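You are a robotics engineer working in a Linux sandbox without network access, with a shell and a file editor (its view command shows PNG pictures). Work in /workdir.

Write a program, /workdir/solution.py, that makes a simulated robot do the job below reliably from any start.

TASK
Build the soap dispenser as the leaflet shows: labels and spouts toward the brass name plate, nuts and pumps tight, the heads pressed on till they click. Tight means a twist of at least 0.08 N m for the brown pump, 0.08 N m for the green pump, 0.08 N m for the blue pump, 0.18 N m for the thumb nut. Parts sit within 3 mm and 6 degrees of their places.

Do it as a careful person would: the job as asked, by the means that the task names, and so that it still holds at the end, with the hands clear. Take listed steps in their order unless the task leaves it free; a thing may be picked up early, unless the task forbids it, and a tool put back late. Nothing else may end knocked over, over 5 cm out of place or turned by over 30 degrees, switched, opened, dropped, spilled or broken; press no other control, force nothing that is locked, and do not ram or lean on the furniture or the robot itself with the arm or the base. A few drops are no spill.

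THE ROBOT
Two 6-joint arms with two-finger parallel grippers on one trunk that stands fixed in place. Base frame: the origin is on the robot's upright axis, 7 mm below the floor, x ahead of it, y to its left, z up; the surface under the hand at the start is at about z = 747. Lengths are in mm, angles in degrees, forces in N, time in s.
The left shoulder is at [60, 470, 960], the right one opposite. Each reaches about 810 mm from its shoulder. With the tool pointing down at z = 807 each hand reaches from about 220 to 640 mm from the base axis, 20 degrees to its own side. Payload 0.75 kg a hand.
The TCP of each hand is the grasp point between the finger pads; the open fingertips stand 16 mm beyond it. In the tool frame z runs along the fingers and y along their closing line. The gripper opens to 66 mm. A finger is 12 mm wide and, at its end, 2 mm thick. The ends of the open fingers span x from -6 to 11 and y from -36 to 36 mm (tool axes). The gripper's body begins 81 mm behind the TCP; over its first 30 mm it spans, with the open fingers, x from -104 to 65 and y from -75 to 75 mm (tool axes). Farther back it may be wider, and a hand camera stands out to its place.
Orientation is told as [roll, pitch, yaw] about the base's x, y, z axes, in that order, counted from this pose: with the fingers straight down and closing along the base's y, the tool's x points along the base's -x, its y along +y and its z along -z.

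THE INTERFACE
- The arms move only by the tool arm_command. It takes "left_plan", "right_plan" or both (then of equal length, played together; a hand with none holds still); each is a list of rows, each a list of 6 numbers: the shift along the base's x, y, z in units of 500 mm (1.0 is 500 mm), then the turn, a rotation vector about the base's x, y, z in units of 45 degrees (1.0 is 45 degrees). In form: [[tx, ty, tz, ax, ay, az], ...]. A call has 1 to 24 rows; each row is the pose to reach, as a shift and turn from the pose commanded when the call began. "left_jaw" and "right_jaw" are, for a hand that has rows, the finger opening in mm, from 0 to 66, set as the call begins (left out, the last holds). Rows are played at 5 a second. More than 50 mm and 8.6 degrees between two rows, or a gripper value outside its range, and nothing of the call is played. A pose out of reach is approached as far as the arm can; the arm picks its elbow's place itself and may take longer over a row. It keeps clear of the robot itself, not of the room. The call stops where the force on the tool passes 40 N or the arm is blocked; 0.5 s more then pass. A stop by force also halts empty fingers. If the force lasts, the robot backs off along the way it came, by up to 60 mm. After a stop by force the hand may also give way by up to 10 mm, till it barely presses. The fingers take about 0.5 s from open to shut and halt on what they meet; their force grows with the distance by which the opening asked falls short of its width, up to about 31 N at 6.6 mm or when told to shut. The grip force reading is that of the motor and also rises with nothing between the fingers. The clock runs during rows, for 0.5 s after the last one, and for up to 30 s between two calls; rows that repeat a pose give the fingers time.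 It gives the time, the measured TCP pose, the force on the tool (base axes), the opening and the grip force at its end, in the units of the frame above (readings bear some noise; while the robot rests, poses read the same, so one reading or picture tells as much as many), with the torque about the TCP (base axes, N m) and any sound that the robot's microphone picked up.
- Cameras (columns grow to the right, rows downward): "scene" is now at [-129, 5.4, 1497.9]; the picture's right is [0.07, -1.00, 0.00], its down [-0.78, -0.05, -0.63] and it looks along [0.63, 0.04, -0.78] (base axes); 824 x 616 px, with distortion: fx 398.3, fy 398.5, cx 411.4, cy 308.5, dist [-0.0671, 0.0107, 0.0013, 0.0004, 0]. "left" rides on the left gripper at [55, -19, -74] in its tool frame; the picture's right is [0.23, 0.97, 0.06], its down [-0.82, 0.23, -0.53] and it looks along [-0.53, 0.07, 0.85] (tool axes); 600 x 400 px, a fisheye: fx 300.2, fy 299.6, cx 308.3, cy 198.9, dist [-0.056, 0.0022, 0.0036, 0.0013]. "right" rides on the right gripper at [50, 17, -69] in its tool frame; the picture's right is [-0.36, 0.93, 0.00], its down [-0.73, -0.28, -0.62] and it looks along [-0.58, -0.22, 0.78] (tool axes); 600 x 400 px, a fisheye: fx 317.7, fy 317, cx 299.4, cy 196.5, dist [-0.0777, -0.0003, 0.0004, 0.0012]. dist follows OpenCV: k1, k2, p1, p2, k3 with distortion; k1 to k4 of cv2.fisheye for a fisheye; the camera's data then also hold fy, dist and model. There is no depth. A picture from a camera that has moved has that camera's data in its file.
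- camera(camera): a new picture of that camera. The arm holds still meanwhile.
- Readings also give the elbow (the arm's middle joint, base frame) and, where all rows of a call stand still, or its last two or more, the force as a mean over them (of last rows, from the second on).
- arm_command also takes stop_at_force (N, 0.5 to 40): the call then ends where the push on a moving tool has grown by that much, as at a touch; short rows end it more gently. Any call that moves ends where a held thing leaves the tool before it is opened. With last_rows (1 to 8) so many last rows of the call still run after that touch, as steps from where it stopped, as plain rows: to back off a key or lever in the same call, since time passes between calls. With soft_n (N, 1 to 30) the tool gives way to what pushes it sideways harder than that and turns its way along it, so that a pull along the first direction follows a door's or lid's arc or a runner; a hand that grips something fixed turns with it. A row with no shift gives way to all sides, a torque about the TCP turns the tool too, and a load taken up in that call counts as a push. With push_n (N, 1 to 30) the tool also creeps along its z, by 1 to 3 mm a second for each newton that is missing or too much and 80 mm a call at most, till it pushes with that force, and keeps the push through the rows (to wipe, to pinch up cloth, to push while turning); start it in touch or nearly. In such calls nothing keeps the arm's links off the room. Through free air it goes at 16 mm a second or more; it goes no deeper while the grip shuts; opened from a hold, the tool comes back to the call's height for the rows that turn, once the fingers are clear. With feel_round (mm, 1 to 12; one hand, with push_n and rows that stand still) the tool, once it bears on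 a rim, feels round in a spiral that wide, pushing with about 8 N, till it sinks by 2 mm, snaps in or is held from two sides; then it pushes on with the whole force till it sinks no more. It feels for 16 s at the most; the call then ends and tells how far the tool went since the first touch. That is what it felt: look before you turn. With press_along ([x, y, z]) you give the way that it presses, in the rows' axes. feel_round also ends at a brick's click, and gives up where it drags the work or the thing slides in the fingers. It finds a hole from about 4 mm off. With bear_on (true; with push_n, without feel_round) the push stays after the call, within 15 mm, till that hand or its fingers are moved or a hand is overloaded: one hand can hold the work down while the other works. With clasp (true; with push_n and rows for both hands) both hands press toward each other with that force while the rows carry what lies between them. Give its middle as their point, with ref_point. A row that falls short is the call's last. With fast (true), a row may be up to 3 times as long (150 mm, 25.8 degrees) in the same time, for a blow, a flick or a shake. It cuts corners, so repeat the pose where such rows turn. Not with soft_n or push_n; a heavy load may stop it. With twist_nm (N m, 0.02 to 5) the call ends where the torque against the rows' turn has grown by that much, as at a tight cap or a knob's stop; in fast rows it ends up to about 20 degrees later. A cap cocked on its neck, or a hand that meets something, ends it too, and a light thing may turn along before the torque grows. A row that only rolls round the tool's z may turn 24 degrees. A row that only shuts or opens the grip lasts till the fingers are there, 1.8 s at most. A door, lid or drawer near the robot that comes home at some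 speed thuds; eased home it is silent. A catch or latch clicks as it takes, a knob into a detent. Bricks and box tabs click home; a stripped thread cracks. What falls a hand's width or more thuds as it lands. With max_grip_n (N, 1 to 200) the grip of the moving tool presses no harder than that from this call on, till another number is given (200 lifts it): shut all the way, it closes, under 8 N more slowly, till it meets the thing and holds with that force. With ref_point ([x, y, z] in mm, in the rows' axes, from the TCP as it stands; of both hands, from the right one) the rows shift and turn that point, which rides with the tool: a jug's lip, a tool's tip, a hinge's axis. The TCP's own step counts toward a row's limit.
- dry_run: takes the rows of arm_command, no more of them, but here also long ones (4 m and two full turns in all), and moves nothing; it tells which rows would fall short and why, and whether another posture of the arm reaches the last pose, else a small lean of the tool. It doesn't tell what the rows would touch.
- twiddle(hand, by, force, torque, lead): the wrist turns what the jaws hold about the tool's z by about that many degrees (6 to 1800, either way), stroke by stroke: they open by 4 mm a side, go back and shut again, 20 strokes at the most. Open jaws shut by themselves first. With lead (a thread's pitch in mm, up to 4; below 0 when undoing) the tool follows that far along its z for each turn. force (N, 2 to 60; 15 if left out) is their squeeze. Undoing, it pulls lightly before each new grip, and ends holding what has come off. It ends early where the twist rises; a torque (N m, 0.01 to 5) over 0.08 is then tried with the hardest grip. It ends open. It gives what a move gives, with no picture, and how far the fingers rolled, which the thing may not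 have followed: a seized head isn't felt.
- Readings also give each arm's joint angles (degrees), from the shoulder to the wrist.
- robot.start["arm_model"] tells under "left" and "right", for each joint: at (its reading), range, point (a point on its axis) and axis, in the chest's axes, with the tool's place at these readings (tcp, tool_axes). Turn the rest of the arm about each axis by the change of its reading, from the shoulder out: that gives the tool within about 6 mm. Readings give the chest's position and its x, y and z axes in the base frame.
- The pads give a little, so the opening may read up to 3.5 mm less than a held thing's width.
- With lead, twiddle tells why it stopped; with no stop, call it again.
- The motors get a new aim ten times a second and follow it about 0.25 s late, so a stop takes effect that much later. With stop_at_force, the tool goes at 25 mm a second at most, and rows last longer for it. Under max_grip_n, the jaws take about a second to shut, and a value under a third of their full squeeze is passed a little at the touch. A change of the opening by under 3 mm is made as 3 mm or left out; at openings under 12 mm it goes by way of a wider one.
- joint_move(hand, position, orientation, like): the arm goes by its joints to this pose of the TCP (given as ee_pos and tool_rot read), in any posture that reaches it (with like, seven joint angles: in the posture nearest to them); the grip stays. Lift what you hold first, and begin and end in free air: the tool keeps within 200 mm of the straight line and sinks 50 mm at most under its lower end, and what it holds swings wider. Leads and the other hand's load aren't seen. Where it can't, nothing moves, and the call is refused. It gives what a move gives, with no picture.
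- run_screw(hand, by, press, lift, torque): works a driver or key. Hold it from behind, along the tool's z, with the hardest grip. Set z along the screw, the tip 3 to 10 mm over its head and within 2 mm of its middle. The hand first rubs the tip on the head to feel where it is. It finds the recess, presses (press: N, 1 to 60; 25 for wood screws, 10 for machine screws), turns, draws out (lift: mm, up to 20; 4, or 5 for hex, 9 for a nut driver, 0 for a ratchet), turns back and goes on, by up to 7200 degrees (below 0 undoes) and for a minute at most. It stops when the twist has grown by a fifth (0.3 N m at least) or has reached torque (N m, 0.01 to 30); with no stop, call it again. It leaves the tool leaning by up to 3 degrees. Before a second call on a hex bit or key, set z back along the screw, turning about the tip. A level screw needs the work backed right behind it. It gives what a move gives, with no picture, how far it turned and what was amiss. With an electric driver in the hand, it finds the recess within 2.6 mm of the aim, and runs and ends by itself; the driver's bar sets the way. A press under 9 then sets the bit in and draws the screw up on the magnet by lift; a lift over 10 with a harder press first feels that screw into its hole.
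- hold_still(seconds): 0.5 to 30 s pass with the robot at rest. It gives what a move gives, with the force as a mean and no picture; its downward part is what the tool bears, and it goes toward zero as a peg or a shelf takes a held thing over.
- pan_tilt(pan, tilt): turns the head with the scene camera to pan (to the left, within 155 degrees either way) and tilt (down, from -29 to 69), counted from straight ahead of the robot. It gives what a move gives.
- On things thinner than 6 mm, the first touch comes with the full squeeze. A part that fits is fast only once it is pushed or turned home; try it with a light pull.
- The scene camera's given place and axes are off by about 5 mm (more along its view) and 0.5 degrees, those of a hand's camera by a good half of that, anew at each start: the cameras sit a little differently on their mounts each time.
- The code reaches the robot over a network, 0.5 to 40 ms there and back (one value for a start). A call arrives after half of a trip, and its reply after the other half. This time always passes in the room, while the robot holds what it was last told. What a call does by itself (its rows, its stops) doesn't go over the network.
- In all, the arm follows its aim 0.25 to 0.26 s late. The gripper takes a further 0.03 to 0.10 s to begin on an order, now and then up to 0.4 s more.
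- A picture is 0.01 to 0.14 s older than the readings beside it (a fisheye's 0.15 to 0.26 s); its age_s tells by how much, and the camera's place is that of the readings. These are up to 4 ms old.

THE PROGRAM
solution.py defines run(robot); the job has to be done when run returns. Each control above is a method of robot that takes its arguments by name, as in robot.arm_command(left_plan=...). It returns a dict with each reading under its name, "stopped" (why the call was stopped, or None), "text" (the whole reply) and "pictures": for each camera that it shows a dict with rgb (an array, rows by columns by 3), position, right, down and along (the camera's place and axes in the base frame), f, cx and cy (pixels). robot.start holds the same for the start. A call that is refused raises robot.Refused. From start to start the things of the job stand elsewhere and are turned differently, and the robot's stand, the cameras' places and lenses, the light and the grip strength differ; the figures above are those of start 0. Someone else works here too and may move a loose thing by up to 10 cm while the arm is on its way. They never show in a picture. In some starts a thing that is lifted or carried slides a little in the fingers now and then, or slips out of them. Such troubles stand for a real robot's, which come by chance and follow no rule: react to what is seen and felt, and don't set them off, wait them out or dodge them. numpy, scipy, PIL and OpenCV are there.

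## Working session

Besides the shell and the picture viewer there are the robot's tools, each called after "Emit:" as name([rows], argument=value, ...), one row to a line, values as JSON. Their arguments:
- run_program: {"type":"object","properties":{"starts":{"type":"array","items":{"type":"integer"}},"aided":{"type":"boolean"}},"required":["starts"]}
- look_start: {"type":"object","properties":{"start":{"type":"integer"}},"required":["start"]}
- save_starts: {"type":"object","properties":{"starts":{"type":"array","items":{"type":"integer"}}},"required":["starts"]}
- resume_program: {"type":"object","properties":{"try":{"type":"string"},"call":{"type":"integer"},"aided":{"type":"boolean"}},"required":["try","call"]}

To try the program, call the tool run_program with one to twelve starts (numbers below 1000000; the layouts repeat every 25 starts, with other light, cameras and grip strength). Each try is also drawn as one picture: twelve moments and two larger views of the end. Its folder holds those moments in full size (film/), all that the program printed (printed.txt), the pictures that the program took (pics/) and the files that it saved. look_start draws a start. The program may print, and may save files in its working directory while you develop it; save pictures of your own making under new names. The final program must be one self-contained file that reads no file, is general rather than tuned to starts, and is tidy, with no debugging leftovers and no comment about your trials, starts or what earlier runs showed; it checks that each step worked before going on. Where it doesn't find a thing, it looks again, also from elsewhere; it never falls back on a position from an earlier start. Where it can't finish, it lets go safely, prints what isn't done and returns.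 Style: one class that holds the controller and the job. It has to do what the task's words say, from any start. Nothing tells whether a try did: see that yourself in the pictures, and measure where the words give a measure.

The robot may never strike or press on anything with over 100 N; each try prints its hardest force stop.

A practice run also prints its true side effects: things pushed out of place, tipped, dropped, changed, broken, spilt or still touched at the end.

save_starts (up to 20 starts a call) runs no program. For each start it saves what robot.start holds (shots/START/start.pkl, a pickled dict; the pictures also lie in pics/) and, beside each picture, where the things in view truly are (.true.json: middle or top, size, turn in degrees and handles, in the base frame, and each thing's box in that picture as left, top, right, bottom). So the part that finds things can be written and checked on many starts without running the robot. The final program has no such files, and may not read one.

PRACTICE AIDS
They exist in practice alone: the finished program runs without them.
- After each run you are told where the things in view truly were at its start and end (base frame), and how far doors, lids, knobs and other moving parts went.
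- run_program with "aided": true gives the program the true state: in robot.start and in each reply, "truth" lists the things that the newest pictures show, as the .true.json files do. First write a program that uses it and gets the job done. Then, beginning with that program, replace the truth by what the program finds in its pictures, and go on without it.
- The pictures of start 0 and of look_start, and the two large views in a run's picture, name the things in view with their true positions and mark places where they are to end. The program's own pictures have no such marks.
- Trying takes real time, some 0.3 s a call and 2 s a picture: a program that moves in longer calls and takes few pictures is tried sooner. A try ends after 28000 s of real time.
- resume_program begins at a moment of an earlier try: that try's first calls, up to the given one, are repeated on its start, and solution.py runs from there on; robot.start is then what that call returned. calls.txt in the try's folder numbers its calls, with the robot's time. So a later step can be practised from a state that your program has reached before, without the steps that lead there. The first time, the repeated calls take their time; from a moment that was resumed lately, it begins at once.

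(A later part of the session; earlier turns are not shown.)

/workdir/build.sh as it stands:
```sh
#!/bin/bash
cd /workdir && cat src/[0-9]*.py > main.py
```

```bash
cd /workdir && sed -n 1530,1960p solution.py
```

```text
    def overview(self):
        for arm in self.arms:
            if not arm.parked:
                self.park(arm)
        self.look()

    def scan(self, weights, arm=None, choices=40):
        """Looks at the table where it hasn't been seen well."""
        weights = weights * (self.unseen + 1e-3) * (self.bare > -0.3) + 1e-9
        chosen = self.random.choice(len(weights), 500, p=weights / weights.sum())
        points = carry(self.table.pose, self.cells[chosen] + 10 * Z)
        self.inspect(points, Z, np.ones(len(points)), arm, choices=choices)

    def survey(self):
        """Finds everything, and teaches the filter each arm's errors from a few postures."""
        self.call("pan_tilt", pan=0, tilt=52)
        self.overview()
        for arm in self.arms:
            for _ in range(6):
                points = np.array([thing.pose[:3, 3] + 40 * Z for thing in self.known()
                                   if thing.trust] + [(400, 0, 800)])
                self.inspect(points, Z, np.exp(-length(points - arm.shoulder[:3, 3]) / 300), arm,
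                             (240, 380), choices=4)
                self.ceiling -= 8
        for thing in self.things[1:]:
            self.find(thing)
        self.ceiling, self.home = 70, self.stand.pose
        self.bar_rest = [placed(BAR_REST, self.bar.pose)]

    def examine(self, thing, paints=range(BLUE + 1)):
        """Takes a close look at a thing, or at its faces with these paints."""
        skin = moved(thing.shape, self.pose(thing)).skin
        skin = thinned(shape(skin=[skin[np.isin(skin[:, 7], paints)]]), 150).skin
        size = length(np.ptp(skin[:, :3], axis=0))
        self.inspect(skin[:, :3] + 2 * skin[:, 3:6], skin[:, 3:6], skin[:, 6],
                     distance=(130 + size / 2, 280 + size / 2))

    def find(self, thing):
        """Looks for a thing till it is beyond doubt: where it was, then ever farther off and
        in ever stranger stances."""
        if thing.found and not thing.trust:
            self.unseen[:] = 1
        for attempt in range(24):
            thing.range = RANGE + 40 * attempt
            if thing.trust > SURE - attempt / 200:
                break
            if thing.mounted and attempt > 3:
                self.lose(thing)
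            thing.upset = max(thing.upset, min(attempt // (2 if thing.found else 8), 2))
            if thing.trust and attempt % 3 < 2:
                self.examine(thing)
            elif attempt % 6 == 2:
                self.overview()
            else:
                centre = thing.pose[:2, 3] if thing.found else (420, 0)
                radius = 100 + 40 * attempt if thing.found else 600
                self.scan(np.exp(-(length(self.cells[:, :2] - centre) / radius) ** 2))
        else:
            raise LookupError(f"the {thing.name} is nowhere to be seen")
        if thing.round and abs(thing.pose[2, 2]) < 0.9:
            thing.pose = thing.pose @ turn(Z, heading(-thing.pose[2]))

    def read_mark(self, thing):
        """Finds a thing and its mark, and tells whether it is sure which way round it is."""
        for attempt in range(7):
            self.find(thing)
            lead = thing.votes[0] - thing.votes[1:].max(initial=0 if attempt < 3 else -np.inf)
            matters = thing.upset if thing.round else slant(thing.pose[:3, 2]) < 30
            if not (thing.mark and matters) or lead > (20 if thing.round else 300):
                return True
            self.examine(thing, [thing.mark] + [thing.paint] * thing.round)
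        return False

    # Planning moves

    def table_edge(self):
        """The outline of the bare table that has been seen, as an upright solid."""
        bare = np.uint8(self.bare > 0.3).reshape(len(set(self.cells[:, 0])), -1)
        bare = cv2.morphologyEx(bare, cv2.MORPH_OPEN, np.ones((5, 5)), borderValue=0)
        return np.insert(ConvexHull(self.cells[bare.ravel() > 0, :2]).equations, 2, 0, 1)[None]

    def effort(self, arm, tools):
        tilt = slant(-tools[..., :3, 2])
        return strain(self.solve(arm, tools)) + np.where(tilt > 76, np.inf, (tilt / 50) ** 2)

    def takings(self, arm, thing, grips, others):
        """Grips on a thing where the hand fits in, and their costs: the easiest and some more."""
        tools = self.pose(thing) @ np.array([grip.pose for grip in grips])
        costs = self.effort(arm, tools) + [grip.cost for grip in grips]
        jaws = np.array([grip.jaw for grip in grips]) * np.isfinite(costs)
        solids = np.r_[others, self.solids(thing)]
        for jaw in set(jaws) - {0}:
            room = self.room(arm, self.solve(arm, tools[jaws == jaw]), hand_balls(jaw), solids)
            costs[jaws == jaw] += np.where(room < 0, np.inf, np.exp(-abs(room)))
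        costs += self.random.uniform(0, 0.2 + self.mishaps, len(grips))
        usable = np.argsort(costs)[:np.isfinite(costs).sum()]
        usable = np.r_[usable[:40], self.random.permutation(usable[40:])[:40]]
        return [grips[index] for index in usable], costs[usable]

    def access(self, thing, others):
        """The cost of the easiest way to take a thing from among these solids."""
        best = np.inf
        for arm in self.arms:
            for grip, cost in zip(*self.takings(arm, thing, thing.grips, others)):
                way = cost + 1.5 < best and self.way(arm, thing, thing.pose, grip, others, 0)
                best = min(best, cost + way.risk) if way else best
        return best

    def way(self, arm, thing, pose, grip, others, rise):
        """The shifts that lead out from a grip on a thing at this pose, and their risk.

        With a rise, the thing is in the dispenser and the way leads that far straight up.
        """
        tool, balls = pose @ grip.pose, hand_balls(grip.jaw)
        solids = others if thing.hand else np.r_[others, placed(thing.shape.solids, pose)]
        if self.room(arm, self.solve(arm, tool[None]), balls, solids)[0] < 0:
            return None
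        flat = [unit(axis * (1, 1, 0)) for axis in (-tool[:3, 2], pose[:3, 2], -pose[:3, 2])]
        direct = [70 * Z, -80 * tool[:3, 2]] + [130 * pose[:3, 2]] * int(0.2 < pose[2, 2] < 0.98)
        outs, ways = direct + [size * axis for size in (70, 150) for axis in flat], []
        for rank, out in enumerate([rise * Z] if rise else outs):
            shifts = np.outer((0, 0.12, 0.3, 0.5, 0.75, 1), out)
            if rank >= len(direct):
                shifts = shifts[[0, 1, 2, 3, 5, 5]] + np.outer((0, 12, 12, 12, 12, 60), Z)
            path = self.solve(arm, shift(shifts) @ tool)
            if headroom(path).min() < 0:
                continue
            room = self.room(arm, path, balls, solids[1:])
            if not rise:
                track = refined(np.r_[shifts, shifts[-1:] + 45 * Z], 4)
                load = clearance(others[1:], hull(thing, pose)[:, :3] + track[:, None]).min(-1)
                load -= np.minimum(np.where(length(track) < 20, -3, 3), load[0] - 2)
                room = np.minimum(room, load[1:].reshape(-1, 4).min(-1))
            if room.min() > 0 and room[-1] > 4:
                ways.append(Record(shifts=shifts, risk=rank / 5 + 3 * np.exp(-room / 3).max()))
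                if room.min() > 4:
                    break
        return min(ways, key=lambda way: way.risk, default=None)

    def plan(self, thing, goals, grips, costs=0, rise=0, keep_off=()):
        """The easiest move of a thing to one of the goals: an arm, a grip and both ways."""
        others, moves = self.obstacles(thing), []
        crowded = np.concatenate([others, *keep_off])
        for arm in [thing.hand] if thing.hand else self.arms:
            if thing.hand:
                usable = [altered(arm.grip, pose=invert(thing.pose))]
                taking, ways_in = 0, {0: Record(risk=0)}
            else:
                (usable, taking), ways_in = self.takings(arm, thing, grips, others), {}
            poses = np.reshape([grip.pose for grip in usable], (-1, 4, 4))
            totals = (taking + self.effort(arm, goals[:, None] @ poses)
                      + np.reshape(costs, (-1, 1)) + 0.2 * arm.parked)
            trials = np.zeros(len(goals))
            for row, column in zip(*np.unravel_index(np.argsort(totals, None), totals.shape)):
                total, grip = totals[row, column], usable[column]
                lowest = min((move.cost for move in moves), default=np.inf)
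                if trials.sum() > 200 or total + 0.3 >= lowest:
                    break
                if trials[row] > 3 + 400 / len(goals):
                    continue
                if column not in ways_in:
                    ways_in[column] = self.way(arm, thing, self.pose(thing), grip, others,
                                               thing.mounted and thing.fitting.rise)
                way_in = ways_in[column]
                way_out = way_in and self.way(arm, thing, goals[row], grip, crowded, rise)
                trials[row] += 20 if way_out else bool(way_in)
                if way_out:
                    moves.append(Record(arm=arm, grip=grip, goal=goals[row], way_in=way_in,
                                        way_out=way_out, cost=total + way_in.risk + way_out.risk))
        return min(moves, key=lambda move: move.cost, default=None)

    def seats(self, thing):
        """The poses on the base where a part may go and no other one is."""
        taken = [other.seat[:3, 3] for other in self.parts if other.mounted and other is not thing]
        return np.concatenate([shift(place) @ thing.fitting.spins for place in thing.places
                               if all(length(spot - place) > 5 for spot in taken)])

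    def free_spots(self, thing, rests, keep_off):
        """Resting poses on bare table, and their costs for being near other things or the edge."""
        cells = self.cells[(self.bare > 0.3) & (self.cells[:, 0] < 620)
                           & (abs(self.cells[:, 1]) < 580)]
        spots = (self.table.pose @ shift(self.random.choice(cells, 2500))
                 @ turn(Z, self.random.uniform(0, 360, 2500)) @ self.random.choice(rests, 2500))
        points = carry(spots, hull(thing, ROOM)[:, :3])
        margin = -clearance(self.table_edge(), points).max(-1) - (45 if thing.round else 30)
        solids = np.concatenate([self.obstacles(thing)[1:], placed(STAND_PLACE, self.home),
                                 *self.bar_rest, *keep_off])
        shadows = points * (1, 1, 0) + carry(self.table.pose, 6 * Z)
        room = np.minimum(clearance(solids, shadows), clearance(solids, points)).min(-1)
        fine = (room > 20 - 1.5 * self.mishaps) & (margin > -3 * self.mishaps)
        return spots[fine], 3 * np.exp(-room[fine] / 30) + 4 * np.exp(-margin[fine] / 30)

    def plan_mount(self, thing):
        """The move that takes a part to its seat, or the stand back to its place."""
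        if not thing.fitting:
            return self.plan(thing, self.home[None], thing.grips)
        return self.plan(thing, self.site @ shift(Z * thing.fitting.fall) @ self.seats(thing),
                         [grip for grip in thing.grips if grip.final], rise=thing.fitting.rise)

    def onward(self, thing, poses, site):
        """Each arm's effort to mount a part from each of these poses, by its reach alone."""
        tools = np.array([grip.pose for grip in thing.grips if grip.final])
        seats, efforts = site @ self.seats(thing)[:, None] @ tools, []
        for arm in self.arms:
            mounting = np.maximum(*[self.effort(arm, shift(Z * height) @ seats)
                                    for height in (0, thing.fitting.rise)]).min(0)
            best = np.argsort(mounting + self.random.uniform(0, 2, len(tools)))[:60]
            taking = self.effort(arm, poses[:, None] @ tools[best])
            efforts.append(np.min(taking + mounting[best], -1))
        return np.array(efforts)

    def landing(self, thing, pose):
        return self.table.pose @ grounded(thing.shape, invert(self.table.pose) @ pose)

    def stances(self, thing):
        """The ways to set a thing down, the best first: as usual, on its side, or just as it is."""
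        kept = grounded(thing.shape, shift(-self.pose(thing)[None, :3, 3]) @ self.pose(thing))
        return thing.rests[:1], thing.rests[:3], kept

    def plan_righting(self, thing, keep_off):
        """A move that brings a fallen thing a quarter turn nearer to upright."""
        rests = shift(Z * HOVER) @ thing.rests[thing.rests[:, 2, 2] > thing.pose[2, 2] + 0.5]
        return len(rests) and self.plan(thing, self.free_spots(thing, rests, keep_off)[0],
                                        thing.grips)

    def plan_relay(self, thing, rests, waiting):
        """A move to a free spot away from the waiting things; if possible, one to go on from."""
        keep_off = self.reserved + [self.solids(other, 40) for other in waiting]
        spots, costs = self.free_spots(thing, rests, keep_off)
        costs += length(spots[:, :3, 3] - self.pose(thing)[:3, 3]) / 500
        costs += self.random.uniform(0, 0.5, len(costs))
        onward = self.onward(thing, spots, self.site) if thing.fitting else 0 * costs[None]
        astray, moves = 12 + length(spots[:, :2, 3] - (330, 0)) / 40, []
        for _ in range(8):
            move = self.plan(thing, spots, thing.grips, costs + np.minimum(onward.min(0), astray),
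                             keep_off=keep_off)
            if not move:
                break
            arrived = altered(thing, pose=self.landing(thing, move.goal), hand=None, mounted=False)
            move.sequel = self.plan_mount(arrived) or self.plan_righting(arrived, keep_off)
            if move.sequel:
                return move
            moves.append(move)
            spacing = length(spots[:, :3, 3] - move.goal[:3, 3])
            costs += 2 * (spacing < 50)
            onward[onward[:, spacing < 1].min(1).argmin()] += 2
        return moves[self.random.integers(len(moves))] if moves else None

    def plan_tug(self, thing):
        """A drag of a badly placed part into the open and toward an arm."""
        steps = np.concatenate([circle(24) * size for size in (35, 80)])
        tracks = shift(np.linspace(0 * steps, steps, 8, axis=1)) @ thing.pose
        points = carry(tracks, hull(thing, ROOM)[:, :3])
        room = np.minimum(clearance(self.obstacles(thing)[1:], points),
                          -clearance(self.table_edge(), points)).min(-1)
        span = np.min([length(points[:, -1].mean(1) - arm.shoulder[:3, 3]) for arm in self.arms], 0)
        costs = abs(span - 480) / 25 + 8 * np.exp(-room[:, -1] / 30)
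        free = room.min(-1) > np.minimum(room[:, 0] - 1, 8)
        return self.plan(thing, tracks[free, -1], pinches(thing), costs[free])

    # Picking up and putting down

    def confirm(self, arm, thing, planned):
        """Looks whether a thing still is where a move was planned for."""
        self.look(arm)
        if not thing.trust or max(departure(thing, self.pose(thing), planned)) > 15:
            raise RuntimeError(f"the {thing.name} isn't where it was")

    def shut(self, arm, thing):
        self.jaw(arm, 0)
        thing.views = []
        if abs(self.opening(arm) + 1 - arm.grip.width) > arm.grip.leeway:
            thing.trust, thing.fit, thing.upset = 0, 0, max(thing.upset, 1)
            raise RuntimeError(f"the grip missed the {thing.name}")

    def grasp(self, thing, move):
        """Closes a hand on a thing, and tells the thing's pose in it."""
        arm, grip, shifts, planned = move.arm, move.grip, move.way_in.shifts, self.pose(thing)
        arm.grip = grip
        self.travel(arm, self.solve(arm, shift(shifts[-1]) @ planned @ grip.pose), grip.jaw)
        self.confirm(arm, thing, planned)
        path = self.solve(arm, shift(shifts) @ self.pose(thing) @ grip.pose)
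        if self.room(arm, path, self.balls(arm), self.obstacles(thing)[1:]).min() < -4:
            raise RuntimeError(f"something has come in the way to the {thing.name}")
        if length(shifts[-1] * (1, 1, 0)) > 60:
            self.swing(arm, through([arm.joints, path[-2]]))
        self.settle(arm, shift(shifts[2]) @ self.pose(thing) @ grip.pose, 2)
        self.confirm(arm, thing, planned)
        self.settle(arm, self.pose(thing) @ grip.pose, 1.0, 8)
        held = invert(self.tool(arm)) @ self.pose(thing)
        self.shut(arm, thing)
        return shift(-Y * carry(held @ grip.pose, 11 * Z)) @ held

    def pick(self, thing, move):
        arm, held = move.arm, self.grasp(thing, move)
        self.assume(thing, held, (0.8, 0.3, 0.8, 0.7, 1, 0.7), hand=arm)
        arm.load, arm.sighted, start = thing, None, self.tool(arm)
        for offset in move.way_in.shifts[[1, -2, -1]]:
            self.glide(arm, shift(offset) @ start, 12)
        self.look(arm)

    def holding(self, arm, pose):
        """The tool pose that brings the arm's load to this pose."""
        return pose @ invert(arm.load.pose)

    def release(self, arm, pose, sigma, under):
        thing, arm.load = arm.load, None
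        thing.upset = int(under is self.table and thing.upset > 0)
        self.assume(thing, pose, sigma, under=under)
        self.let_go(arm)

    def let_go(self, arm):
        self.jaw(arm, arm.grip.jaw)
        self.retreat(arm)
        self.look(arm)

    def relay(self, thing, move):
        """Carries a thing to another place on the table."""
        arm, shifts = move.arm, move.way_out.shifts
        if not thing.hand:
            self.pick(thing, move)
        self.travel(arm, self.solve(arm, self.holding(arm, shift(shifts[-1]) @ move.goal)))
        self.look(arm)
        self.settle(arm, self.holding(arm, shift(shifts[1]) @ move.goal), 2)
        self.play(arm, self.line(arm, self.holding(arm, shift(-Z) @ move.goal), 3))
        self.push(arm, arm.joints, 0)
        self.jaw(arm, self.opening(arm) + 4)
        thing.trust = 0
        self.release(arm, self.landing(thing, move.goal), (3, 3, 0.3, 0.2, 0.2, 5), self.table)

    def pull(self, thing, move):
        """Drags a thing along the table, as hard as that takes."""
        arm, aim = move.arm, move.goal @ invert(self.grasp(thing, move))
        ahead = unit(gap(aim, self.tool(arm))[:3] * (1, 1, 0))
        for force in range(5 * (thing is self.base), 22, 4):
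            if gap(aim, self.tool(arm))[:3] @ ahead > 4:
                self.play(arm, self.line(arm, aim, 5) + give(arm.joints, force * ahead))
        self.push(arm, arm.joints, 0)
        thing.pose, thing.trust = shift(gap(self.tool(arm), aim)[:3] * (1, 1, 0)) @ move.goal, 0
        self.loosen(thing, (4, 4, 0, 0, 0, 3))
        arm.haven = self.tool(arm)[:3, 3] + move.way_out.shifts[-1]
        self.let_go(arm)

    def set_aside(self, thing, *waiting):
        """Moves a thing to a free spot. A neighbour that keeps the hand off it goes first.

        A fallen thing is let go a little above the table, which leaves the hand room to lean.
        What can't be set down in any stance is dragged.
        """
        for attempt, stance in enumerate((0, 0, 0, 1, 1, 2, 2, 2, 2) if thing.fitting else [0] * 5):
            self.find(thing)
            taken = thing if attempt < 6 else altered(thing, grips=pinches(thing))
            rests = shift(Z * HOVER * bool(thing.upset and attempt)) @ self.stances(thing)[stance]
            if blocker := len(waiting) < 2 and attempt % 6 < 2 and self.blocker(taken, waiting):
                self.set_aside(blocker, thing, *waiting)
            elif move := self.plan_relay(thing, rests, waiting):
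                return self.relay(thing, move)
            elif attempt == 1 and len(waiting) < 2:
                self.make_room(thing, *waiting)
            elif move := attempt > 5 and self.plan_tug(thing):
                return self.pull(thing, move)
        thing.trust = GOOD_FIT
        raise RuntimeError(f"the {thing.name} can't be moved")

    def make_room(self, thing, *waiting):
        """Clears the other parts off a spot that a thing could go to, and go on from."""
        others, emptied = without(self.loose_parts(), (thing, *waiting)), copy(self)
        emptied.things = without(self.things, others)
        move = emptied.plan_relay(thing, thing.rests[:1], waiting)
        for other in others if move and move.sequel else ():
            if self.distance(other, placed(thing.shape.solids, move.goal)) < 45:
                arrived = altered(thing, pose=move.goal, mounted=False)
                self.set_aside(other, thing, arrived, *waiting)

    def put_down(self, thing):
        """Frees a hand of its load, in the best stance that it can."""
        for rests in self.stances(thing):
            for height in (0, HOVER, 2 * HOVER):
                if move := self.plan_relay(thing, shift(Z * height) @ rests, ()):
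                    return self.relay(thing, move)
                thing.upset = 1
        raise RuntimeError(f"the {thing.name} can't be put down")

    def loose_parts(self):
        return [part for part in self.parts if not (part.mounted or part.hand or part is self.bar)]

    def distance(self, thing, solids):
        return clearance(solids, hull(thing, self.pose(thing))[:, :3]).min()

    def blocker(self, thing, waiting):
        """The neighbour that keeps the hands off a thing, if any. The stand is the last resort."""
        cost = min(self.access(thing, self.obstacles(thing)), 15)
        movable = self.loose_parts() + [self.stand] * int(cost + 2 * self.mishaps > 9)
        others = sorted(without(movable, (thing, *waiting)),
                        key=lambda other: self.distance(thing, self.solids(other)))[:5]
        if cost > 3.5 and others:
            for gone in [[other] for other in others] + [others[:count] for count in range(2, 6)]:
                if self.access(thing, self.obstacles(thing, *gone)) < cost - 2.5:
                    return gone[-1]
        return None

    def restore_stand(self):
        """Puts the pump stand back if it has been moved."""
        for _ in range(5):
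            self.find(self.stand)
            if length(gap(self.stand.pose, self.home)) < 22:
                return
            if move := self.plan_mount(self.stand):
                self.relay(self.stand, move)
            else:
                self.set_aside(self.stand)
        raise RuntimeError("the pump stand isn't back in its place")

    # Bringing the base within reach. The hands have to come straight down on it.

    def stretch(self, poses):
        """The longest span from shoulder to wrist that the work takes, at each pose of the base."""
        wrists = carry(poses, np.r_[grid(POCKETS, [0], [230]), grid(POSTS, [0], [190])] + Z * HAND)
        return np.min([length(wrists - arm.root.pose[:3, 3]) for arm in self.arms], 0).max(-1)

    def dragged(self, handle, step):
        """The poses that the base trails through when a point on its long axis is pulled."""
        track = [self.base.pose @ shift(X * handle)]
        for _ in range(6):
            swerve = np.cross(track[-1][:3, 0] * handle, step) / (handle ** 2 + GYRATION ** 2)
            track.append(nudge(track[-1], np.r_[step, np.degrees(swerve)] / 6))
        return track @ shift(-X * handle)

    def in_way(self, thing, track):
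        gaps = clearance(FINISHED, carry(invert(track), hull(thing, thing.pose)[:, :3])).min(-1)
```

```bash
cd /workdir && sed -n 1960,2380p solution.py
```

```text
        gaps = clearance(FINISHED, carry(invert(track), hull(thing, thing.pose)[:, :3])).min(-1)
        return gaps.min() < min(16, gaps[0] - 3)

    def hindrance(self, thing, solids):
        """The cost of taking a thing past these solids and the room's own."""
        return self.access(thing, np.r_[self.obstacles(*self.things[1:]), solids])

    def stuck(self):
        """The parts that can't be cleared away while the base stands where it does."""
        return [self.bar] + [part for part in self.loose_parts()
                             if self.hindrance(part, self.solids(self.base, 3)) > 9]

    def choose_drag(self):
        """The easiest drag of the base to where it leaves room for everything else."""
        drags = grid(range(-300, 301, 15), range(-300, 301, 15), [0], (0, *POSTS))
        fixed, stuck = self.obstacles(self.base, *self.loose_parts())[1:], self.stuck()
        corners, top, best = hull(self.base, ROOM)[:, :3], self.table_edge(), Record(cost=np.inf)
        wanted = [thing for thing in stuck if self.hindrance(thing, self.deck) < 15]
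        for *step, handle in drags[np.argsort(length(drags[:, :3]))]:
            track = self.dragged(handle, step)
            stretch, points = self.stretch(track[-1]), carry(track, corners)
            cost = any(step) + length(step) / 100 + max(stretch - 575, 0) / 12
            if cost >= best.cost or stretch > (588 if any(step) else 594):
                continue
            room = clearance(fixed, points).min(-1)
            overhang = np.mean(clearance(top, points) > CELL / 2, -1)
            if (room.min() < min(14, room[0] - 3) or overhang[-1] > max(overhang[0], 0.25)
                    or any(self.in_way(thing, track) for thing in stuck + [self.stand])):
                continue
            cost += any(step) * (3 * np.exp(-room[-1] / 20) + 6 * overhang[-1])
            cost += sum(self.in_way(part, track) for part in self.loose_parts())
            if cost < best.cost:
                cost += sum(min(self.onward(part, part.pose[None], track[-1]).min(), 8) * weight
                            for part, weight in zip(self.parts, (0.08, 0.08, 0.08, 0.5)))
            if cost < best.cost and all(self.hindrance(thing, placed(FINISHED, track[-1], 3)) < 15
                                        for thing in wanted):
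                best = Record(handle=handle, step=np.array(step), track=track, cost=cost)
        if best.cost == np.inf:
            raise RuntimeError("there is no place within reach for the base")
        return best

    def clear_way(self, track):
        """Moves the parts that the base would run into, or that it or the stand would wall in."""
        walls = np.r_[placed(FINISHED, self.site, 3), placed(self.stand.shape.solids, self.home, 3)]
        self.reserved = [placed(FINISHED, pose) for pose in track]
        self.reserved.append(placed(FINISHED, self.site, 15))
        for part in without(self.loose_parts(), self.stuck()):
            if self.in_way(part, track) or self.hindrance(part, walls) > 5:
                self.set_aside(part)
        self.restore_stand()

    def slide(self, drag):
        """Drags the base, which is too heavy to lift, a stretch toward its site."""
        base, step = self.base, drag.step / np.ceil(length(drag.step) / 100)
        goal = self.dragged(drag.handle, step)[-1]
        grips = [grip for grip in base.grips if abs(grip.pose[0, 3] - drag.handle) < 55]
        move = self.plan(base, goal[None], grips)
        if move:
            self.pull(base, move)
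        elif blocker := self.blocker(altered(base, grips=grips), ()):
            self.set_aside(blocker, base)
        else:
            raise RuntimeError("no hand gets at the base")

    def place_base(self):
        for _ in range(10):
            self.read_mark(self.base)
            drag = self.choose_drag()
            self.site = drag.track[-1]
            self.clear_way(drag.track)
            if not drag.step.any():
                return
            self.slide(drag)
        raise RuntimeError("the base doesn't come within reach")

    # Mounting a part

    def target(self, thing, height=0):
        """The pose this high over a part's seat, in line with the part that carries it."""
        seat = thing.seat.copy()
        if thing.support:
            level = seat[2, 3] - thing.support.seat[2, 3]
            seat[:2, 3] = carry(thing.support.pose, Z * level)[:2]
        return self.base.pose @ shift(Z * height) @ seat

    def miss(self, thing, tip=ROOM):
        return gap(self.pose(thing) @ tip, self.target(thing) @ tip)

    def lead(self, thing, gate, offset=0):
        """How far a part's worst point is beside a gate, and how high above it."""
        misses = np.array([self.miss(thing, tip)[:3] - offset for tip in gate.tips])
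        return length(misses[:, :2]).max(), misses[:, 2].max() - gate.entry

    def fetch(self, thing):
        """Brings a part over its seat, by way of other spots if no single grip can do that."""
        for relays in range(5):
            if not self.read_mark(self.base):
                raise LookupError("the name plate can't be made out")
            sure = self.read_mark(thing)
            self.site = self.base.pose
            move = sure and self.plan_mount(thing)
            if move:
                arm = move.arm
                thing.seat = shift(-Z * thing.fitting.fall) @ invert(self.site) @ move.goal
                self.pick(thing, move)
                self.check_hold(arm)
                above = self.holding(arm, self.target(thing, thing.fitting.rise))
                self.travel(arm, self.solve(arm, above))
                self.confirm(arm, self.base, self.site)
                return arm
            if relays:
                self.make_room(thing)
            self.set_aside(thing)
        raise RuntimeError(f"no grip brings the {thing.name} to its place")

    def check_hold(self, arm):
        thing = arm.load
        stray = gap(invert(thing.pose) @ shift(11 * Z), arm.grip.pose @ shift(11 * Z))
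        if length(stray * (1, 1, 0.6, 0.5, 0.5, 0.2)) > thing.fitting.slip or not thing.trust:
            raise RuntimeError(f"the {thing.name} has slid in the fingers")

    def line_up(self, arm, gate, offset):
        """Brings the load down to a gate in shrinking steps, looking after each one."""
        def goal(height):
            return self.holding(arm, shift(offset) @ self.target(thing, gate.entry + height))
        thing = arm.load
        if self.miss(thing)[2] > gate.entry + 20:
            self.settle(arm, goal(20), 3, 10)
        for _ in range(9):
            self.look(arm)
            self.check_hold(arm)
            sideways, height = self.lead(thing, gate, offset)
            if height < -3 or (height < 5.5 and sideways < gate.tolerance):
                return
            if height < 4:
                self.trim(arm, goal(height), thing.pose @ gate.tips.mean(0))
            else:
                self.glide(arm, goal(max(0.55 * height, 2.5)), 3)

    def lower(self, arm, height, offset=0 * Z):
        goal = self.holding(arm, shift(offset) @ self.target(arm.load, height))
        return self.play(arm, self.line(arm, goal, 2))

    def sink(self, arm, gate, offset):
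        """Lowers the load into a gate, and tells whether it went in.

        A head takes a light push. A nut hardly sinks, but its thread may seize it with a jerk.
        """
        thing = arm.load
        stopped = self.lower(arm, gate.entry - gate.depth, offset)
        if thing.kind == "head":
            self.press(arm, thing, (12, 15))
        if thing.fast or (thing.kind == "nut" and stopped):
            return True
        self.look(arm)
        sideways, height = self.lead(thing, gate)
        if thing.kind == "nut" and sideways < 1.6:
            return height < 2
        return (height < -gate.depth / 2 and sideways < 3 + 2 * gate.tolerance
                and length(self.miss(thing)[3:5]) < 9)

    def press(self, arm, thing, forces):
        """Pushes a head down ever harder till it clicks. Tells whether it gave way instead."""
        joints, start = arm.joints, self.tool(arm)
        for force in forces:
            self.push(arm, joints, force)
            gone = length(gap(self.tool(arm), start)[:3]) > 11
            if thing.fast or gone:
                break
        self.push(arm, arm.joints, 0)
        return gone and not thing.fast

    def draw_back(self, arm, gate):
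        """Lifts the load out of a gate, and tells whether it came. A caught nut doesn't."""
        before, nut = self.tool(arm), arm.load.kind == "nut"
        lift = 11 if nut else 8 + max(gate.entry - self.miss(arm.load)[2], 0)
        self.play(arm, self.line(arm, shift(lift * Z) @ before, 3))
        caught = nut and length(gap(self.tool(arm), before)[:3] * (0.7, 0.7, 1)) < 3.5
        if caught:
            self.push(arm, arm.joints, 0)
        return not caught

    def mount(self, thing):
        """Puts a part on its seat. Further tries vary the aim where the camera is least sure."""
        arm = self.fetch(thing)
        away = unit(gap(self.pose(thing), self.tool(arm) @ arm.camera.pose)[:3] * (1, 1, 0))
        for gate in thing.fitting.gates:
            for distance in (0, 0, 1.2, -1.2, 2.4, -2.4):
                offset = distance * (away + self.random.normal(0, 0.3) * np.cross(Z, away))
                self.line_up(arm, gate, offset)
                if self.sink(arm, gate, offset) or not self.draw_back(arm, gate):
                    break
            else:
                raise RuntimeError(f"the {thing.name} won't go in")
        if thing.kind in ("bottle", "pump"):
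            self.lower(arm, thing.fitting.rest)
        self.leave(arm)
        if thing is self.bar:
            self.examine(thing)

    def leave(self, arm, doubt=1):
        """Lets go of a part in its place. The bar may stay cocked, with one end on a post."""
        thing = arm.load
        rest = invert(self.base.pose) @ self.target(thing, thing.fitting.rest * (not thing.fast))
        sigma = (1, 1, 4, 1, 2, 2) if thing is self.bar else (1, 1, 1, 0.2, 0.2, 5)
        self.jolt(1)
        self.release(arm, rest, doubt * np.array(sigma), self.base)

    # Fastening a part

    def over(self, arm, thing, level):
        """The tool pose, at its present roll, with the pads on a part's axis at this level."""
        axis = self.target(thing) @ shift(Z * (level + 11))
        axis[:2, 3] = carry(self.pose(thing), 8 * Z)[:2]
        return axis @ turn(Z, heading((invert(axis) @ self.tool(arm))[:3, 1]) - 90) @ DOWN

    def come_over(self, thing, jaw):
        """Brings the handier arm upright over a mounted part."""
        tool = self.target(thing, 75) @ DOWN
        postures = [np.r_[self.solve(arm, tool)[:5], 0] for arm in self.arms]
        choice = np.argmin(strain(np.array(postures)) + [arm.parked / 2 for arm in self.arms])
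        arm, joints = self.arms[choice], postures[choice]
        arm.grip, joints[5] = thing.grips[0], arm.joints[5]
        self.travel(arm, joints, jaw)
        self.confirm(arm, thing, self.pose(thing))
        return arm

    def twist(self, arm):
        return -np.dot(self.reading[f"{arm.name}_wrist_torque"], self.read_tool(arm.name)[:3, 2])

    def torque_up(self, arm, torque):
        """Turns on in small steps, well past the torque or till the part begins to roll out of
        the fingers, and tells the highest twist."""
        twists, opening = [0], max(self.opening(arm), arm.grip.width - 2.5)
        while (len(twists) < 22 and arm.joints[5] < 172 and self.opening(arm) > opening - 1
               and np.mean(twists[-2:]) < torque + 0.11):
            self.roll(arm, arm.joints[5] + arm.lag[5] + 1.5, 2)
            twists.append(self.twist(arm))
        self.jolt(2)
        return np.convolve(twists, (0.5, 0.5)).max()

    def tighten(self, thing):
        """Screws a nut or pump down stroke by stroke, till it is tight.

        Once it is snug, it is taken nearer the middle of the pads, off the wrist's axis.
        """
        fitting, arm = thing.fitting, self.come_over(thing, thing.grips[0].jaw)
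        height, twist = np.clip(self.miss(thing)[2], 0, fitting.rest), 0
        self.settle(arm, self.over(arm, thing, height + 28), 2)
        for _ in range(int(1.5 * fitting.rest / fitting.pitch) + 3):
            self.roll(arm, -STROKE)
            self.confirm(arm, thing, self.pose(thing))
            height = np.clip(self.miss(thing)[2], 0, fitting.rest)
            aside = shift(-2.5 * X * (twist > 0.12))
            self.settle(arm, self.over(arm, thing, height + 8.5) @ aside, 1, 4)
            self.shut(arm, thing)
            self.push(arm, arm.joints, 4)
            start = arm.joints[5]
            stopped = twist > 0.12 or self.roll(arm, STROKE, 14, fitting.pitch, twist_nm=0.1)
            sunk = min(height, fitting.pitch * (arm.joints[5] - start) / 360)
            thing.pose = shift(-Z * sunk) @ thing.pose
            self.loosen(thing, (0.3, 0.3, 0.6 * fitting.pitch, 0, 0, 0))
            self.jolt(0.5)
            twist = self.torque_up(arm, fitting.torque) if stopped else 0
            thing.fast = twist > fitting.torque + 0.07
            if thing.fast:
                return self.let_go(arm)
            self.jaw(arm, arm.grip.jaw)
        raise RuntimeError(f"the {thing.name} doesn't come tight")

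    def press_home(self, thing):
        """Presses a stiff head on with the shut fingertips."""
        arm = self.come_over(thing, 30)
        for level in (55, 45):
            self.settle(arm, self.over(arm, thing, level) @ shift(-3.6 * X), 1, 5)
            self.look(arm)
        self.jaw(arm, 6)
        self.play(arm, self.line(arm, self.over(arm, thing, 30) @ shift(-3.6 * X), 2))
        if self.press(arm, thing, range(12, 41, 4)):
            self.lose(thing)
        self.loosen(thing, (0.5, 0.5, 8, 1, 1, 2))
        self.jolt(2)
        self.retreat(arm)
        self.let_go(arm)
        if not thing.fast:
            raise RuntimeError(f"the {thing.name} didn't click")

    def straighten(self, thing):
        """Turns a head on its stem till the spout points toward the name plate."""
        arm = self.come_over(thing, thing.grips[0].jaw)
        askew = heading((invert(self.pose(thing)) @ self.tool(arm))[:3, 1])
        self.roll(arm, (arm.joints[5] + askew + 90) % 180 - 90)
        for level in (45, 30):
            self.settle(arm, self.over(arm, thing, level), 2)
            self.confirm(arm, thing, self.pose(thing))
        self.settle(arm, self.over(arm, thing, 9), 1, 4)
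        self.shut(arm, thing)
        start = arm.joints[5]
        self.roll(arm, np.clip(start + self.miss(thing)[5], -STROKE, STROKE), 5)
        thing.pose = thing.pose @ turn(Z, start - arm.joints[5])
        self.loosen(thing, self.freedom(thing))
        self.let_go(arm)

    def present(self, thing):
        """Whether a mounted part is still there. The more looks fail, the better one must fit."""
        fits, needed = [thing.fit], GOOD_FIT - 0.1 * thing.fast
        while not (there := np.maximum(fits, needed - 0.05).mean() > needed) and len(fits) < 7:
            self.examine(thing)
            fits.append(thing.fit)
        thing.trust = max(thing.trust, *fits) * there
        return there

    def seated(self, thing):
        distance, angle = departure(thing, self.pose(thing), self.target(thing, 1))
        return distance < 3 + thing.fast and angle < 6

    def install(self, thing):
        self.current = thing
        self.find(self.base)
        if self.stretch(self.base.pose) > 599:
            self.place_base()
        if thing.mounted and not self.present(thing):
            self.lose(thing)
        in_place = self.engaged if thing.fitting.rest else self.seated
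        if not thing.mounted or not (thing.fast or in_place(thing)):
            self.mount(thing)
        if thing.fitting.pitch and not thing.fast:
            self.tighten(thing)
        elif thing.kind == "head" and not thing.fast:
            self.press_home(thing)
        for _ in range(3):
            if thing.kind == "head" and self.present(thing) and abs(self.miss(thing)[5]) > 2.5:
                self.straighten(thing)
        thing.done = self.present(thing) and self.seated(thing)
        if not thing.done:
            self.loosen(thing, 2 * self.freedom(thing))
            self.examine(thing)
            thing.done = self.present(thing) and self.seated(thing)
        if not thing.done and not (thing.fast and thing.trust):
            raise RuntimeError(f"the {thing.name} doesn't sit in its place")

    # The job

    def lose(self, thing):
        """Takes a thing to have fallen, and to lie somewhere below where it was."""
        place = shift(self.pose(thing)[:3, 3] * (1, 1, 0))
        self.assume(thing, self.table.pose @ place @ thing.rests[0], (30, 30, 1, 1, 1, 15),
                    under=self.table)
        thing.trust, thing.upset, thing.fast = 0, 1, False
        thing.votes[:] = 0

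    def engaged(self, thing):
        """Whether a part is down on its seat, where a thread may have caught it."""
        miss = self.miss(thing)
        return thing.fitting and length(miss[:2]) < 5 and miss[2] < thing.fitting.rest + 4

    def recover(self):
        """Gets the hands free and clear after a mishap."""
        for arm in self.arms:
            if arm.grip and (arm.load or not arm.parked):
                thing = arm.load
                self.push(arm, arm.joints, 0)
                self.jolt(3)
                empty = self.opening(arm) < 4.5
                if thing and empty and length(self.miss(thing)[:2]) > 12:
                    self.lose(thing)
                    arm.load = None
                elif thing and (empty or self.engaged(thing)):
                    self.leave(arm, 3)
                if arm.load:
                    arm.sighted = None
                    self.loosen(thing, 2 * self.freedom(thing))
                else:
                    self.jaw(arm, arm.grip.jaw)
                self.retreat(arm)
                self.look(arm)
                if arm.load:
                    self.put_down(arm.load)

    def attempt(self, step, *arguments):
        """Does a step, starting it afresh after a mishap, and tells whether it worked."""
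        for mishaps in range(9):
            self.mishaps = mishaps
            try:
                if mishaps:
                    self.recover()
                step(*arguments)
                return True
            except (RuntimeError, LookupError, ValueError, self.robot.Refused) as trouble:
                print(f"Trouble: {trouble}")
        return False

    def assemble(self):
        """Follows the leaflet's steps. A part that fails gets a second turn within its step."""
        for parts in (self.bottles, [self.bar], self.nuts, self.pumps, self.heads):
            for part in parts * 2:
                if not part.done and not self.attempt(self.install, part):
                    self.attempt(self.recover)
            if not all(part.done or part.fast for part in parts):
                return

    def build(self):
        if self.attempt(self.survey):
            if self.attempt(self.place_base):
                self.assemble()
            for step in (self.recover, self.overview, self.restore_stand):
                self.attempt(step)
        self.attempt(self.overview)
        missing = [part.name for part in self.parts if not part.done]
        print("Not done: " + ", ".join(missing) if missing else "The dispenser is built.")


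def run(robot):
    Dispenser(robot).build()
```

```bash
cd /workdir && cat dry.sh; sed -n 1,80p dev/util.py; ls runs | tail -5; ls runs/055 | head -20; df -h /workdir /tmp
```

```text
#!/bin/bash
cd /workdir; ./build.sh; export OMP_NUM_THREADS=1 OPENBLAS_NUM_THREADS=1
python dev/dry.py ${1:-0} $(seq 0 2 24) > /tmp/a.txt 2>&1 &  python dev/dry.py ${1:-0} $(seq 1 2 24) > /tmp/b.txt 2>&1; wait; cat /tmp/a.txt /tmp/b.txt | sort -n > /tmp/dry.txt
import sys; sys.path.insert(0,'/workdir')
from main import *
import pickle,json,os,glob,time
np.set_printoptions(precision=2,suppress=True,linewidth=200)
def rtool(o,h):
    T=shift(o[h+'_ee_pos']); T[:3,:3]=Rotation.from_euler('xyz',o[h+'_tool_rot'],degrees=True).as_matrix(); return T@DOWN
def kind_of(n):
    for k,v in [('base','base'),('bottle','bottle'),('lock','bar'),('nut','nut'),('head','head'),('stand','stand'),('pump','pump'),('rest','rest'),('leaflet','leaflet')]:
        if k in n: return v
def colour_of(n): return {'brown':BROWN,'green':GREEN,'blue':BLUE}.get(n.split()[0])
def true_pose(t,yaw=None):
    k=kind_of(t['name']); c=np.array(t['centre']); z=c[2]-t['size'][2]/2; yaw=t['yaw'] if yaw is None else yaw
    if k=='pump' and t['tilt']>45: return shift(c)@turn(Z,yaw)@turn(Y,90)@shift(Z*31)
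    if k=='pump': return shift(c+Z*31)
    return shift([c[0],c[1],z])@turn(Z,yaw)@shift(Y*11.5*(k=='head'))
def shot_truth(i):
    out={}
    for c in ['scene','left','right']:
        for t in json.load(open(f'/workdir/shots/{i}/pics/000_{c}.true.json'))['things']:
            if kind_of(t['name']): out[(t['name'],tuple(t['centre']))]=t
    return list(out.values())
def shape_of(t):
    k=kind_of(t['name']); c=colour_of(t['name'])
    return dict(base=make_base,bar=make_bar,stand=make_stand,nut=make_nut,bottle=lambda:make_bottle(c),pump=lambda:make_pump(c),head=lambda:make_head(c),leaflet=make_leaflet)[k]()
PAL=np.array([(150,190,210),(255,255,255),(255,0,255),(110,80,80),(0,0,0),(0,255,255),(0,140,255),(0,0,180),(0,180,0),(255,60,0)],np.uint8)
def paintmap(v):
    im=PAL[np.where(v.paints[TABLE]>0,0,v.paints.argmax(0))]; im[(v.paints[BROWN]>0)&(v.paints[WOOD]>0)]=(80,80,255); im[v.paints.max(0)<=0]=(128,128,128); return im
def overlay(d,v,S=1.5,gamma=.75):
    im=cv2.resize((255*(v.image[...,::-1]/255)**gamma).astype(np.uint8),None,fx=S,fy=S,interpolation=cv2.INTER_CUBIC)
    for t in d.known():
        P=d.pose(t); b=visible(v,t.shape,P,d.screens(v,t))
        if not len(b.edges): continue
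        uv=trace(v,b.edges,P)[1]
        for p in uv: cv2.circle(im,tuple(((p+.5)*S*16-8).astype(int)),12,(0,0,255) if not t.trust else (0,255,255),-1,cv2.LINE_AA,4)
        cv2.putText(im,f'{t.fit:.2f}',tuple((uv.min(0)*S).astype(int)),0,.4,(255,0,255))
    return im
def compare(d,truth,shiftz=True):
    out=[]; E=[]
    for t in d.things:
        c=[u for u in truth if kind_of(u['name'])==t.kind and (t.kind=='nut' or colour_of(u['name']) in(None,t.paint))]
        if not c: continue
        if not t.found: out.append(f'{t.name}:MISSING'); continue
        P=d.pose(t); c.sort(key=lambda u:length(np.array(u['centre'])-P[:3,3])); u=c[0]
        if t.kind=='pump': e=np.r_[carry(P,-31*Z)-u['centre'],0]
        elif t.kind=='leaflet': e=np.r_[carry(P,[0,96.5,132.5])-u['centre'],(heading(P[:3,0])-u['yaw']+180)%360-180]
        else:
            g=gap(P,true_pose(u)); m={'nut':1e-9,'bar':180,'stand':180}.get(t.kind,360); e=np.r_[g[:3],(g[5]+m/2)%m-m/2]
        E.append((t,e))
    med=np.median([e[:3] for t,e in E],0) if E else 0
    return out,med,[(t,e-np.r_[med,0]) for t,e in E]
def short(t):
    w=t.name.split(); return {'brown':'r','green':'g','blue':'b','first':'1','second':'2'}.get(w[0],'')+{'bottle':'B','pump':'P','head':'H','nut':'N','leaflet':'lf','base':'base','stand':'st','bar':'bar'}[w[-1]]+':'
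def upgrade(d):
    new=Dispenser(Record(start=pickle.load(open('/workdir/shots/0/start.pkl','rb'))))
    for a,b in zip(d.frames+d.arms,new.frames+new.arms):
        for k,v in vars(b).items():
            if k not in vars(a) or k in('grips','shape','fitting','places','rests','twins'): setattr(a,k,v)
        if hasattr(a,'votes') and len(a.votes)!=len(a.twins): a.votes=b.votes
    for k,v in vars(new).items(): vars(d).setdefault(k,v)
    if d.deck_contrast is None: d.deck_contrast=np.array([-0.059,0.189,-0.971])
    d.parts=d.bottles+[d.bar]+d.nuts+d.pumps+d.heads
    for b,p,h in zip(d.bottles,d.pumps,d.heads): p.support,h.support=b,p
    if d.home is None and d.ceiling==70:
        d.home=d.stand.pose; d.bar_rest=[placed(BAR_REST,d.bar.pose)]
        for t in d.things: t.trust=t.trust or .7
    if d.bar_rest and len(d.bar_rest[0])==1:
        s=d.bar_rest[0][0]; P=np.eye(4); P[:3,:3]=s[3:6,:3].T; P[:3,3]=P[:3,:3]@(-s[3:6,3]-(100,62,-5)); d.bar_rest=[placed(BAR_REST,P)]
    if len(d.fixtures)>3: d.fixtures,d.bar_rest=d.fixtures[:3],[d.fixtures[3:]]
def load(path):
    n,truth,state=pickle.load(open(path if path[0]=='/' else f'/workdir/runs/{path}','rb'))
    d=Dispenser.__new__(Dispenser); vars(d).update(state); upgrade(d)
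    return d,truth
def topmap(d,path='/workdir/v/a.png',extra=(),S=.8):
    W,H=int(1500*S),int(900*S); im=np.full((H,W,3),255,np.uint8)
    px=lambda p:(int((750-p[1])*S),int((900-p[0])*S))
    for c,b in zip(d.cells,d.bare): cv2.circle(im,px(c),int(7*S),(200,235,245) if b>.3 else (200,200,200) if b<-.3 else (245,245,245),-1)
    for a in d.arms: cv2.circle(im,px(a.shoulder[:3,3]),int(555*S),(0,200,0)); cv2.circle(im,px(a.shoulder[:3,3]),8,(0,0,0),-1); cv2.circle(im,px(d.tool(a)[:3,3]),6,(0,0,255),2)
    for t in d.known():
        P=d.pose(t); sk=t.shape.skin; pts=carry(P,sk[:,:3])
        for i in np.argsort(pts[:,2]): cv2.circle(im,px(pts[i]),2,[int(v) for v in PAL[int(sk[i,7])]*.9],-1)
055_start178
055_start179
055_start180
055_start181
055_start182
Filesystem      Size  Used Avail Use% Mounted on
/dev/vda        252G   15G   67G  18% /
/dev/vda        252G   15G   67G  18% /ls: cannot access 'runs/055': No such file or directory
```

```bash
cd /workdir; sed -n 80,140p dev/util.py; ls runs/055_start175 runs/055_start181; cat runs/055_start175/calls.txt | cut -c1-200; cat runs/055_start175/printed.txt | tail -5 | cut -c1-300; cat dev/dry.py | head -70
```

```text
        for i in np.argsort(pts[:,2]): cv2.circle(im,px(pts[i]),2,[int(v) for v in PAL[int(sk[i,7])]*.9],-1)
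        cv2.putText(im,short(t),px(P[:3,3]),0,.4,(0,0,0))
    for p in extra: cv2.circle(im,px(p),2,(0,0,255),-1)
    cv2.imwrite(path,im)
def picture(f):
    p=json.load(open(f[:-3]+'json')); p['rgb']=cv2.imread(f)[...,::-1].copy(); return p
class Replay:
    """serves the logged replies and pictures of a run"""
    def __init__(s,run):
        s.log=pickle.load(open(f'/workdir/runs/{run}/log.pkl','rb')); s.pics=sorted(f for f in glob.glob(f'/workdir/runs/{run}/pics/*.png') if '/000_' not in f)
        s.pics.sort(key=lambda f:int(os.path.basename(f).split('_')[0]))
        k=sum(l[1]=='camera' for l in s.log); s.pics=s.pics[-k:]
        n=int(run.split('start')[1]); f=f'/workdir/runs/{run}/start.pkl'
        s.start=pickle.load(open(f if os.path.exists(f) else f'/workdir/shots/{n}/start.pkl','rb')); s.i=s.j=0
    def __getattr__(s,name):
        def f(**k):
            n,nm,kk,o=s.log[s.i]; s.i+=1
            if nm=='camera': o=dict(o,pictures={kk['camera']:picture(s.pics[s.j])}); s.j+=1
            return o
        return f
def replay(run,cls=Dispenser,d=None,upto=1e9):
    r=Replay(run)
    if d is None: d=cls(r)
    d.robot=r
    while r.i<len(r.log) and r.log[r.i][0]<=upto:
        n,nm,k,o=r.log[r.i]; r.n=n
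        if nm=='camera': d.look({a.name:a for a in d.arms}.get(k['camera']))
        else: d.call(nm)
    return d
def looks(run):
    """{call: loader} for every look of a run"""
    f=open(f'/workdir/runs/{run}/looks.pkl','rb'); L=[]
    while f.peek(1): L.append(pickle.load(f))
    pics=sorted(glob.glob(f'/workdir/runs/{run}/pics/*.png'),key=lambda f:int(os.path.basename(f).split('_')[0]))[-len(L):]
    def get(l,p):
        v=make_view(picture(p)); v.pose=l[2]; appraise(v,l[5],l[6] if len(l)>6 else np.array([-0.059,0.189,-0.971])); v.things=l[3]; v.tools=l[4]; v.cam=l[1]
        v.solids={n:placed(shape_of(dict(name=n)).solids,P,.7) for n,P in l[3].items()}
        for i,(T,o) in enumerate(l[4]): v.solids[i]=placed(join(*[moved(b,shift(Y*s*o/2)) for s,b in FINGERS.items()]).solids,T,.7)
        v.screens=lambda name:np.concatenate([s for n,s in v.solids.items() if n!=name])
        return v
    return {l[0]:(lambda l=l,p=p:get(l,p)) for l,p in zip(L,pics)}
def surveyed(i):
    d,truth=load(sorted(glob.glob(f'/workdir/runs/*_start{i}/survey.pkl'))[-1])
    for t in d.things: t.trust=.7
    for a in d.arms: vars(a).setdefault('stiction',np.ones(6))
    return d
runs/055_start175:
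calls.txt
dev.txt
film
film.png
pics
printed.txt
solution.py
start.pkl

runs/055_start181:
calls.txt
dev.txt
film
film.png
looks.pkl
o
pics
printed.txt
solution.py
start.pkl
1 1.3 s pan_tilt
2 3.9 s arm_command
3 6.4 s arm_command
4 9.0 s arm_command
5 9.0 s camera
from util import *
import traceback
class Dry(Dispenser):
    def note(s,w,*a):
        if w=='move': s.out.append(f"{short(a[0])}{a[1].name[0]}{a[2]:.1f}"); s.moves+=1
        if w=='site': s.out.append(f'site{a[0]:.0f}{a[1][:2].astype(int)}{a[2]:.1f}')
        if w=='trouble': s.out.append('TROUBLE('+str(sys.exc_info()[1])+')')
    def look(s,arm=None):
        s.looks+=1
        for t in s.things: t.fit=t.trust=.8; t.votes[0]=1e5
        s.reading['left_force']=s.reading['right_force']=[0,0,0]
    def play(s,arm,path,jaw=None,force=None,**o):
        arm.joints=np.array(path[-1]); s.rows+=len(path)+3.5
        if force is not None and force[2]<-16 and s.current.kind=="head": s.current.fast=True
        if jaw is not None: s.reading[arm.name+'_opening']=jaw
        return False
    def roll(s,arm,angle,*a,**o): arm.joints=np.r_[arm.joints[:5],min(angle,160)]; return True
    def jaw(s,arm,o): s.reading[arm.name+'_opening']=o or arm.grip.width-1
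    def survey(s): pass
    def twist(s,arm): return .4
    def seated(s,t): return True
if __name__=='__main__':
  import io,contextlib
  for i in map(int,sys.argv[2:]):
    d=surveyed(i); d.__class__=Dry; d.out=[]; d.looks=d.rows=d.moves=0; d.robot=Record(Refused=KeyError); d.random=np.random.default_rng(int(sys.argv[1])); t0=time.time()
    for t in [d.base]+d.bottles: t.votes[0]+=1000
    with contextlib.redirect_stdout(io.StringIO()):
        try: d.build()
        except Exception: d.out.append(traceback.format_exc())
    print(i,'OK' if all(t.done for t in d.parts) else 'FAIL',f'cpu {time.time()-t0:.0f} moves {d.moves} rows {d.rows:.0f}',' '.join(d.out)[:420],flush=True)
    topmap(d,f'/tmp/top{i}.png')
```

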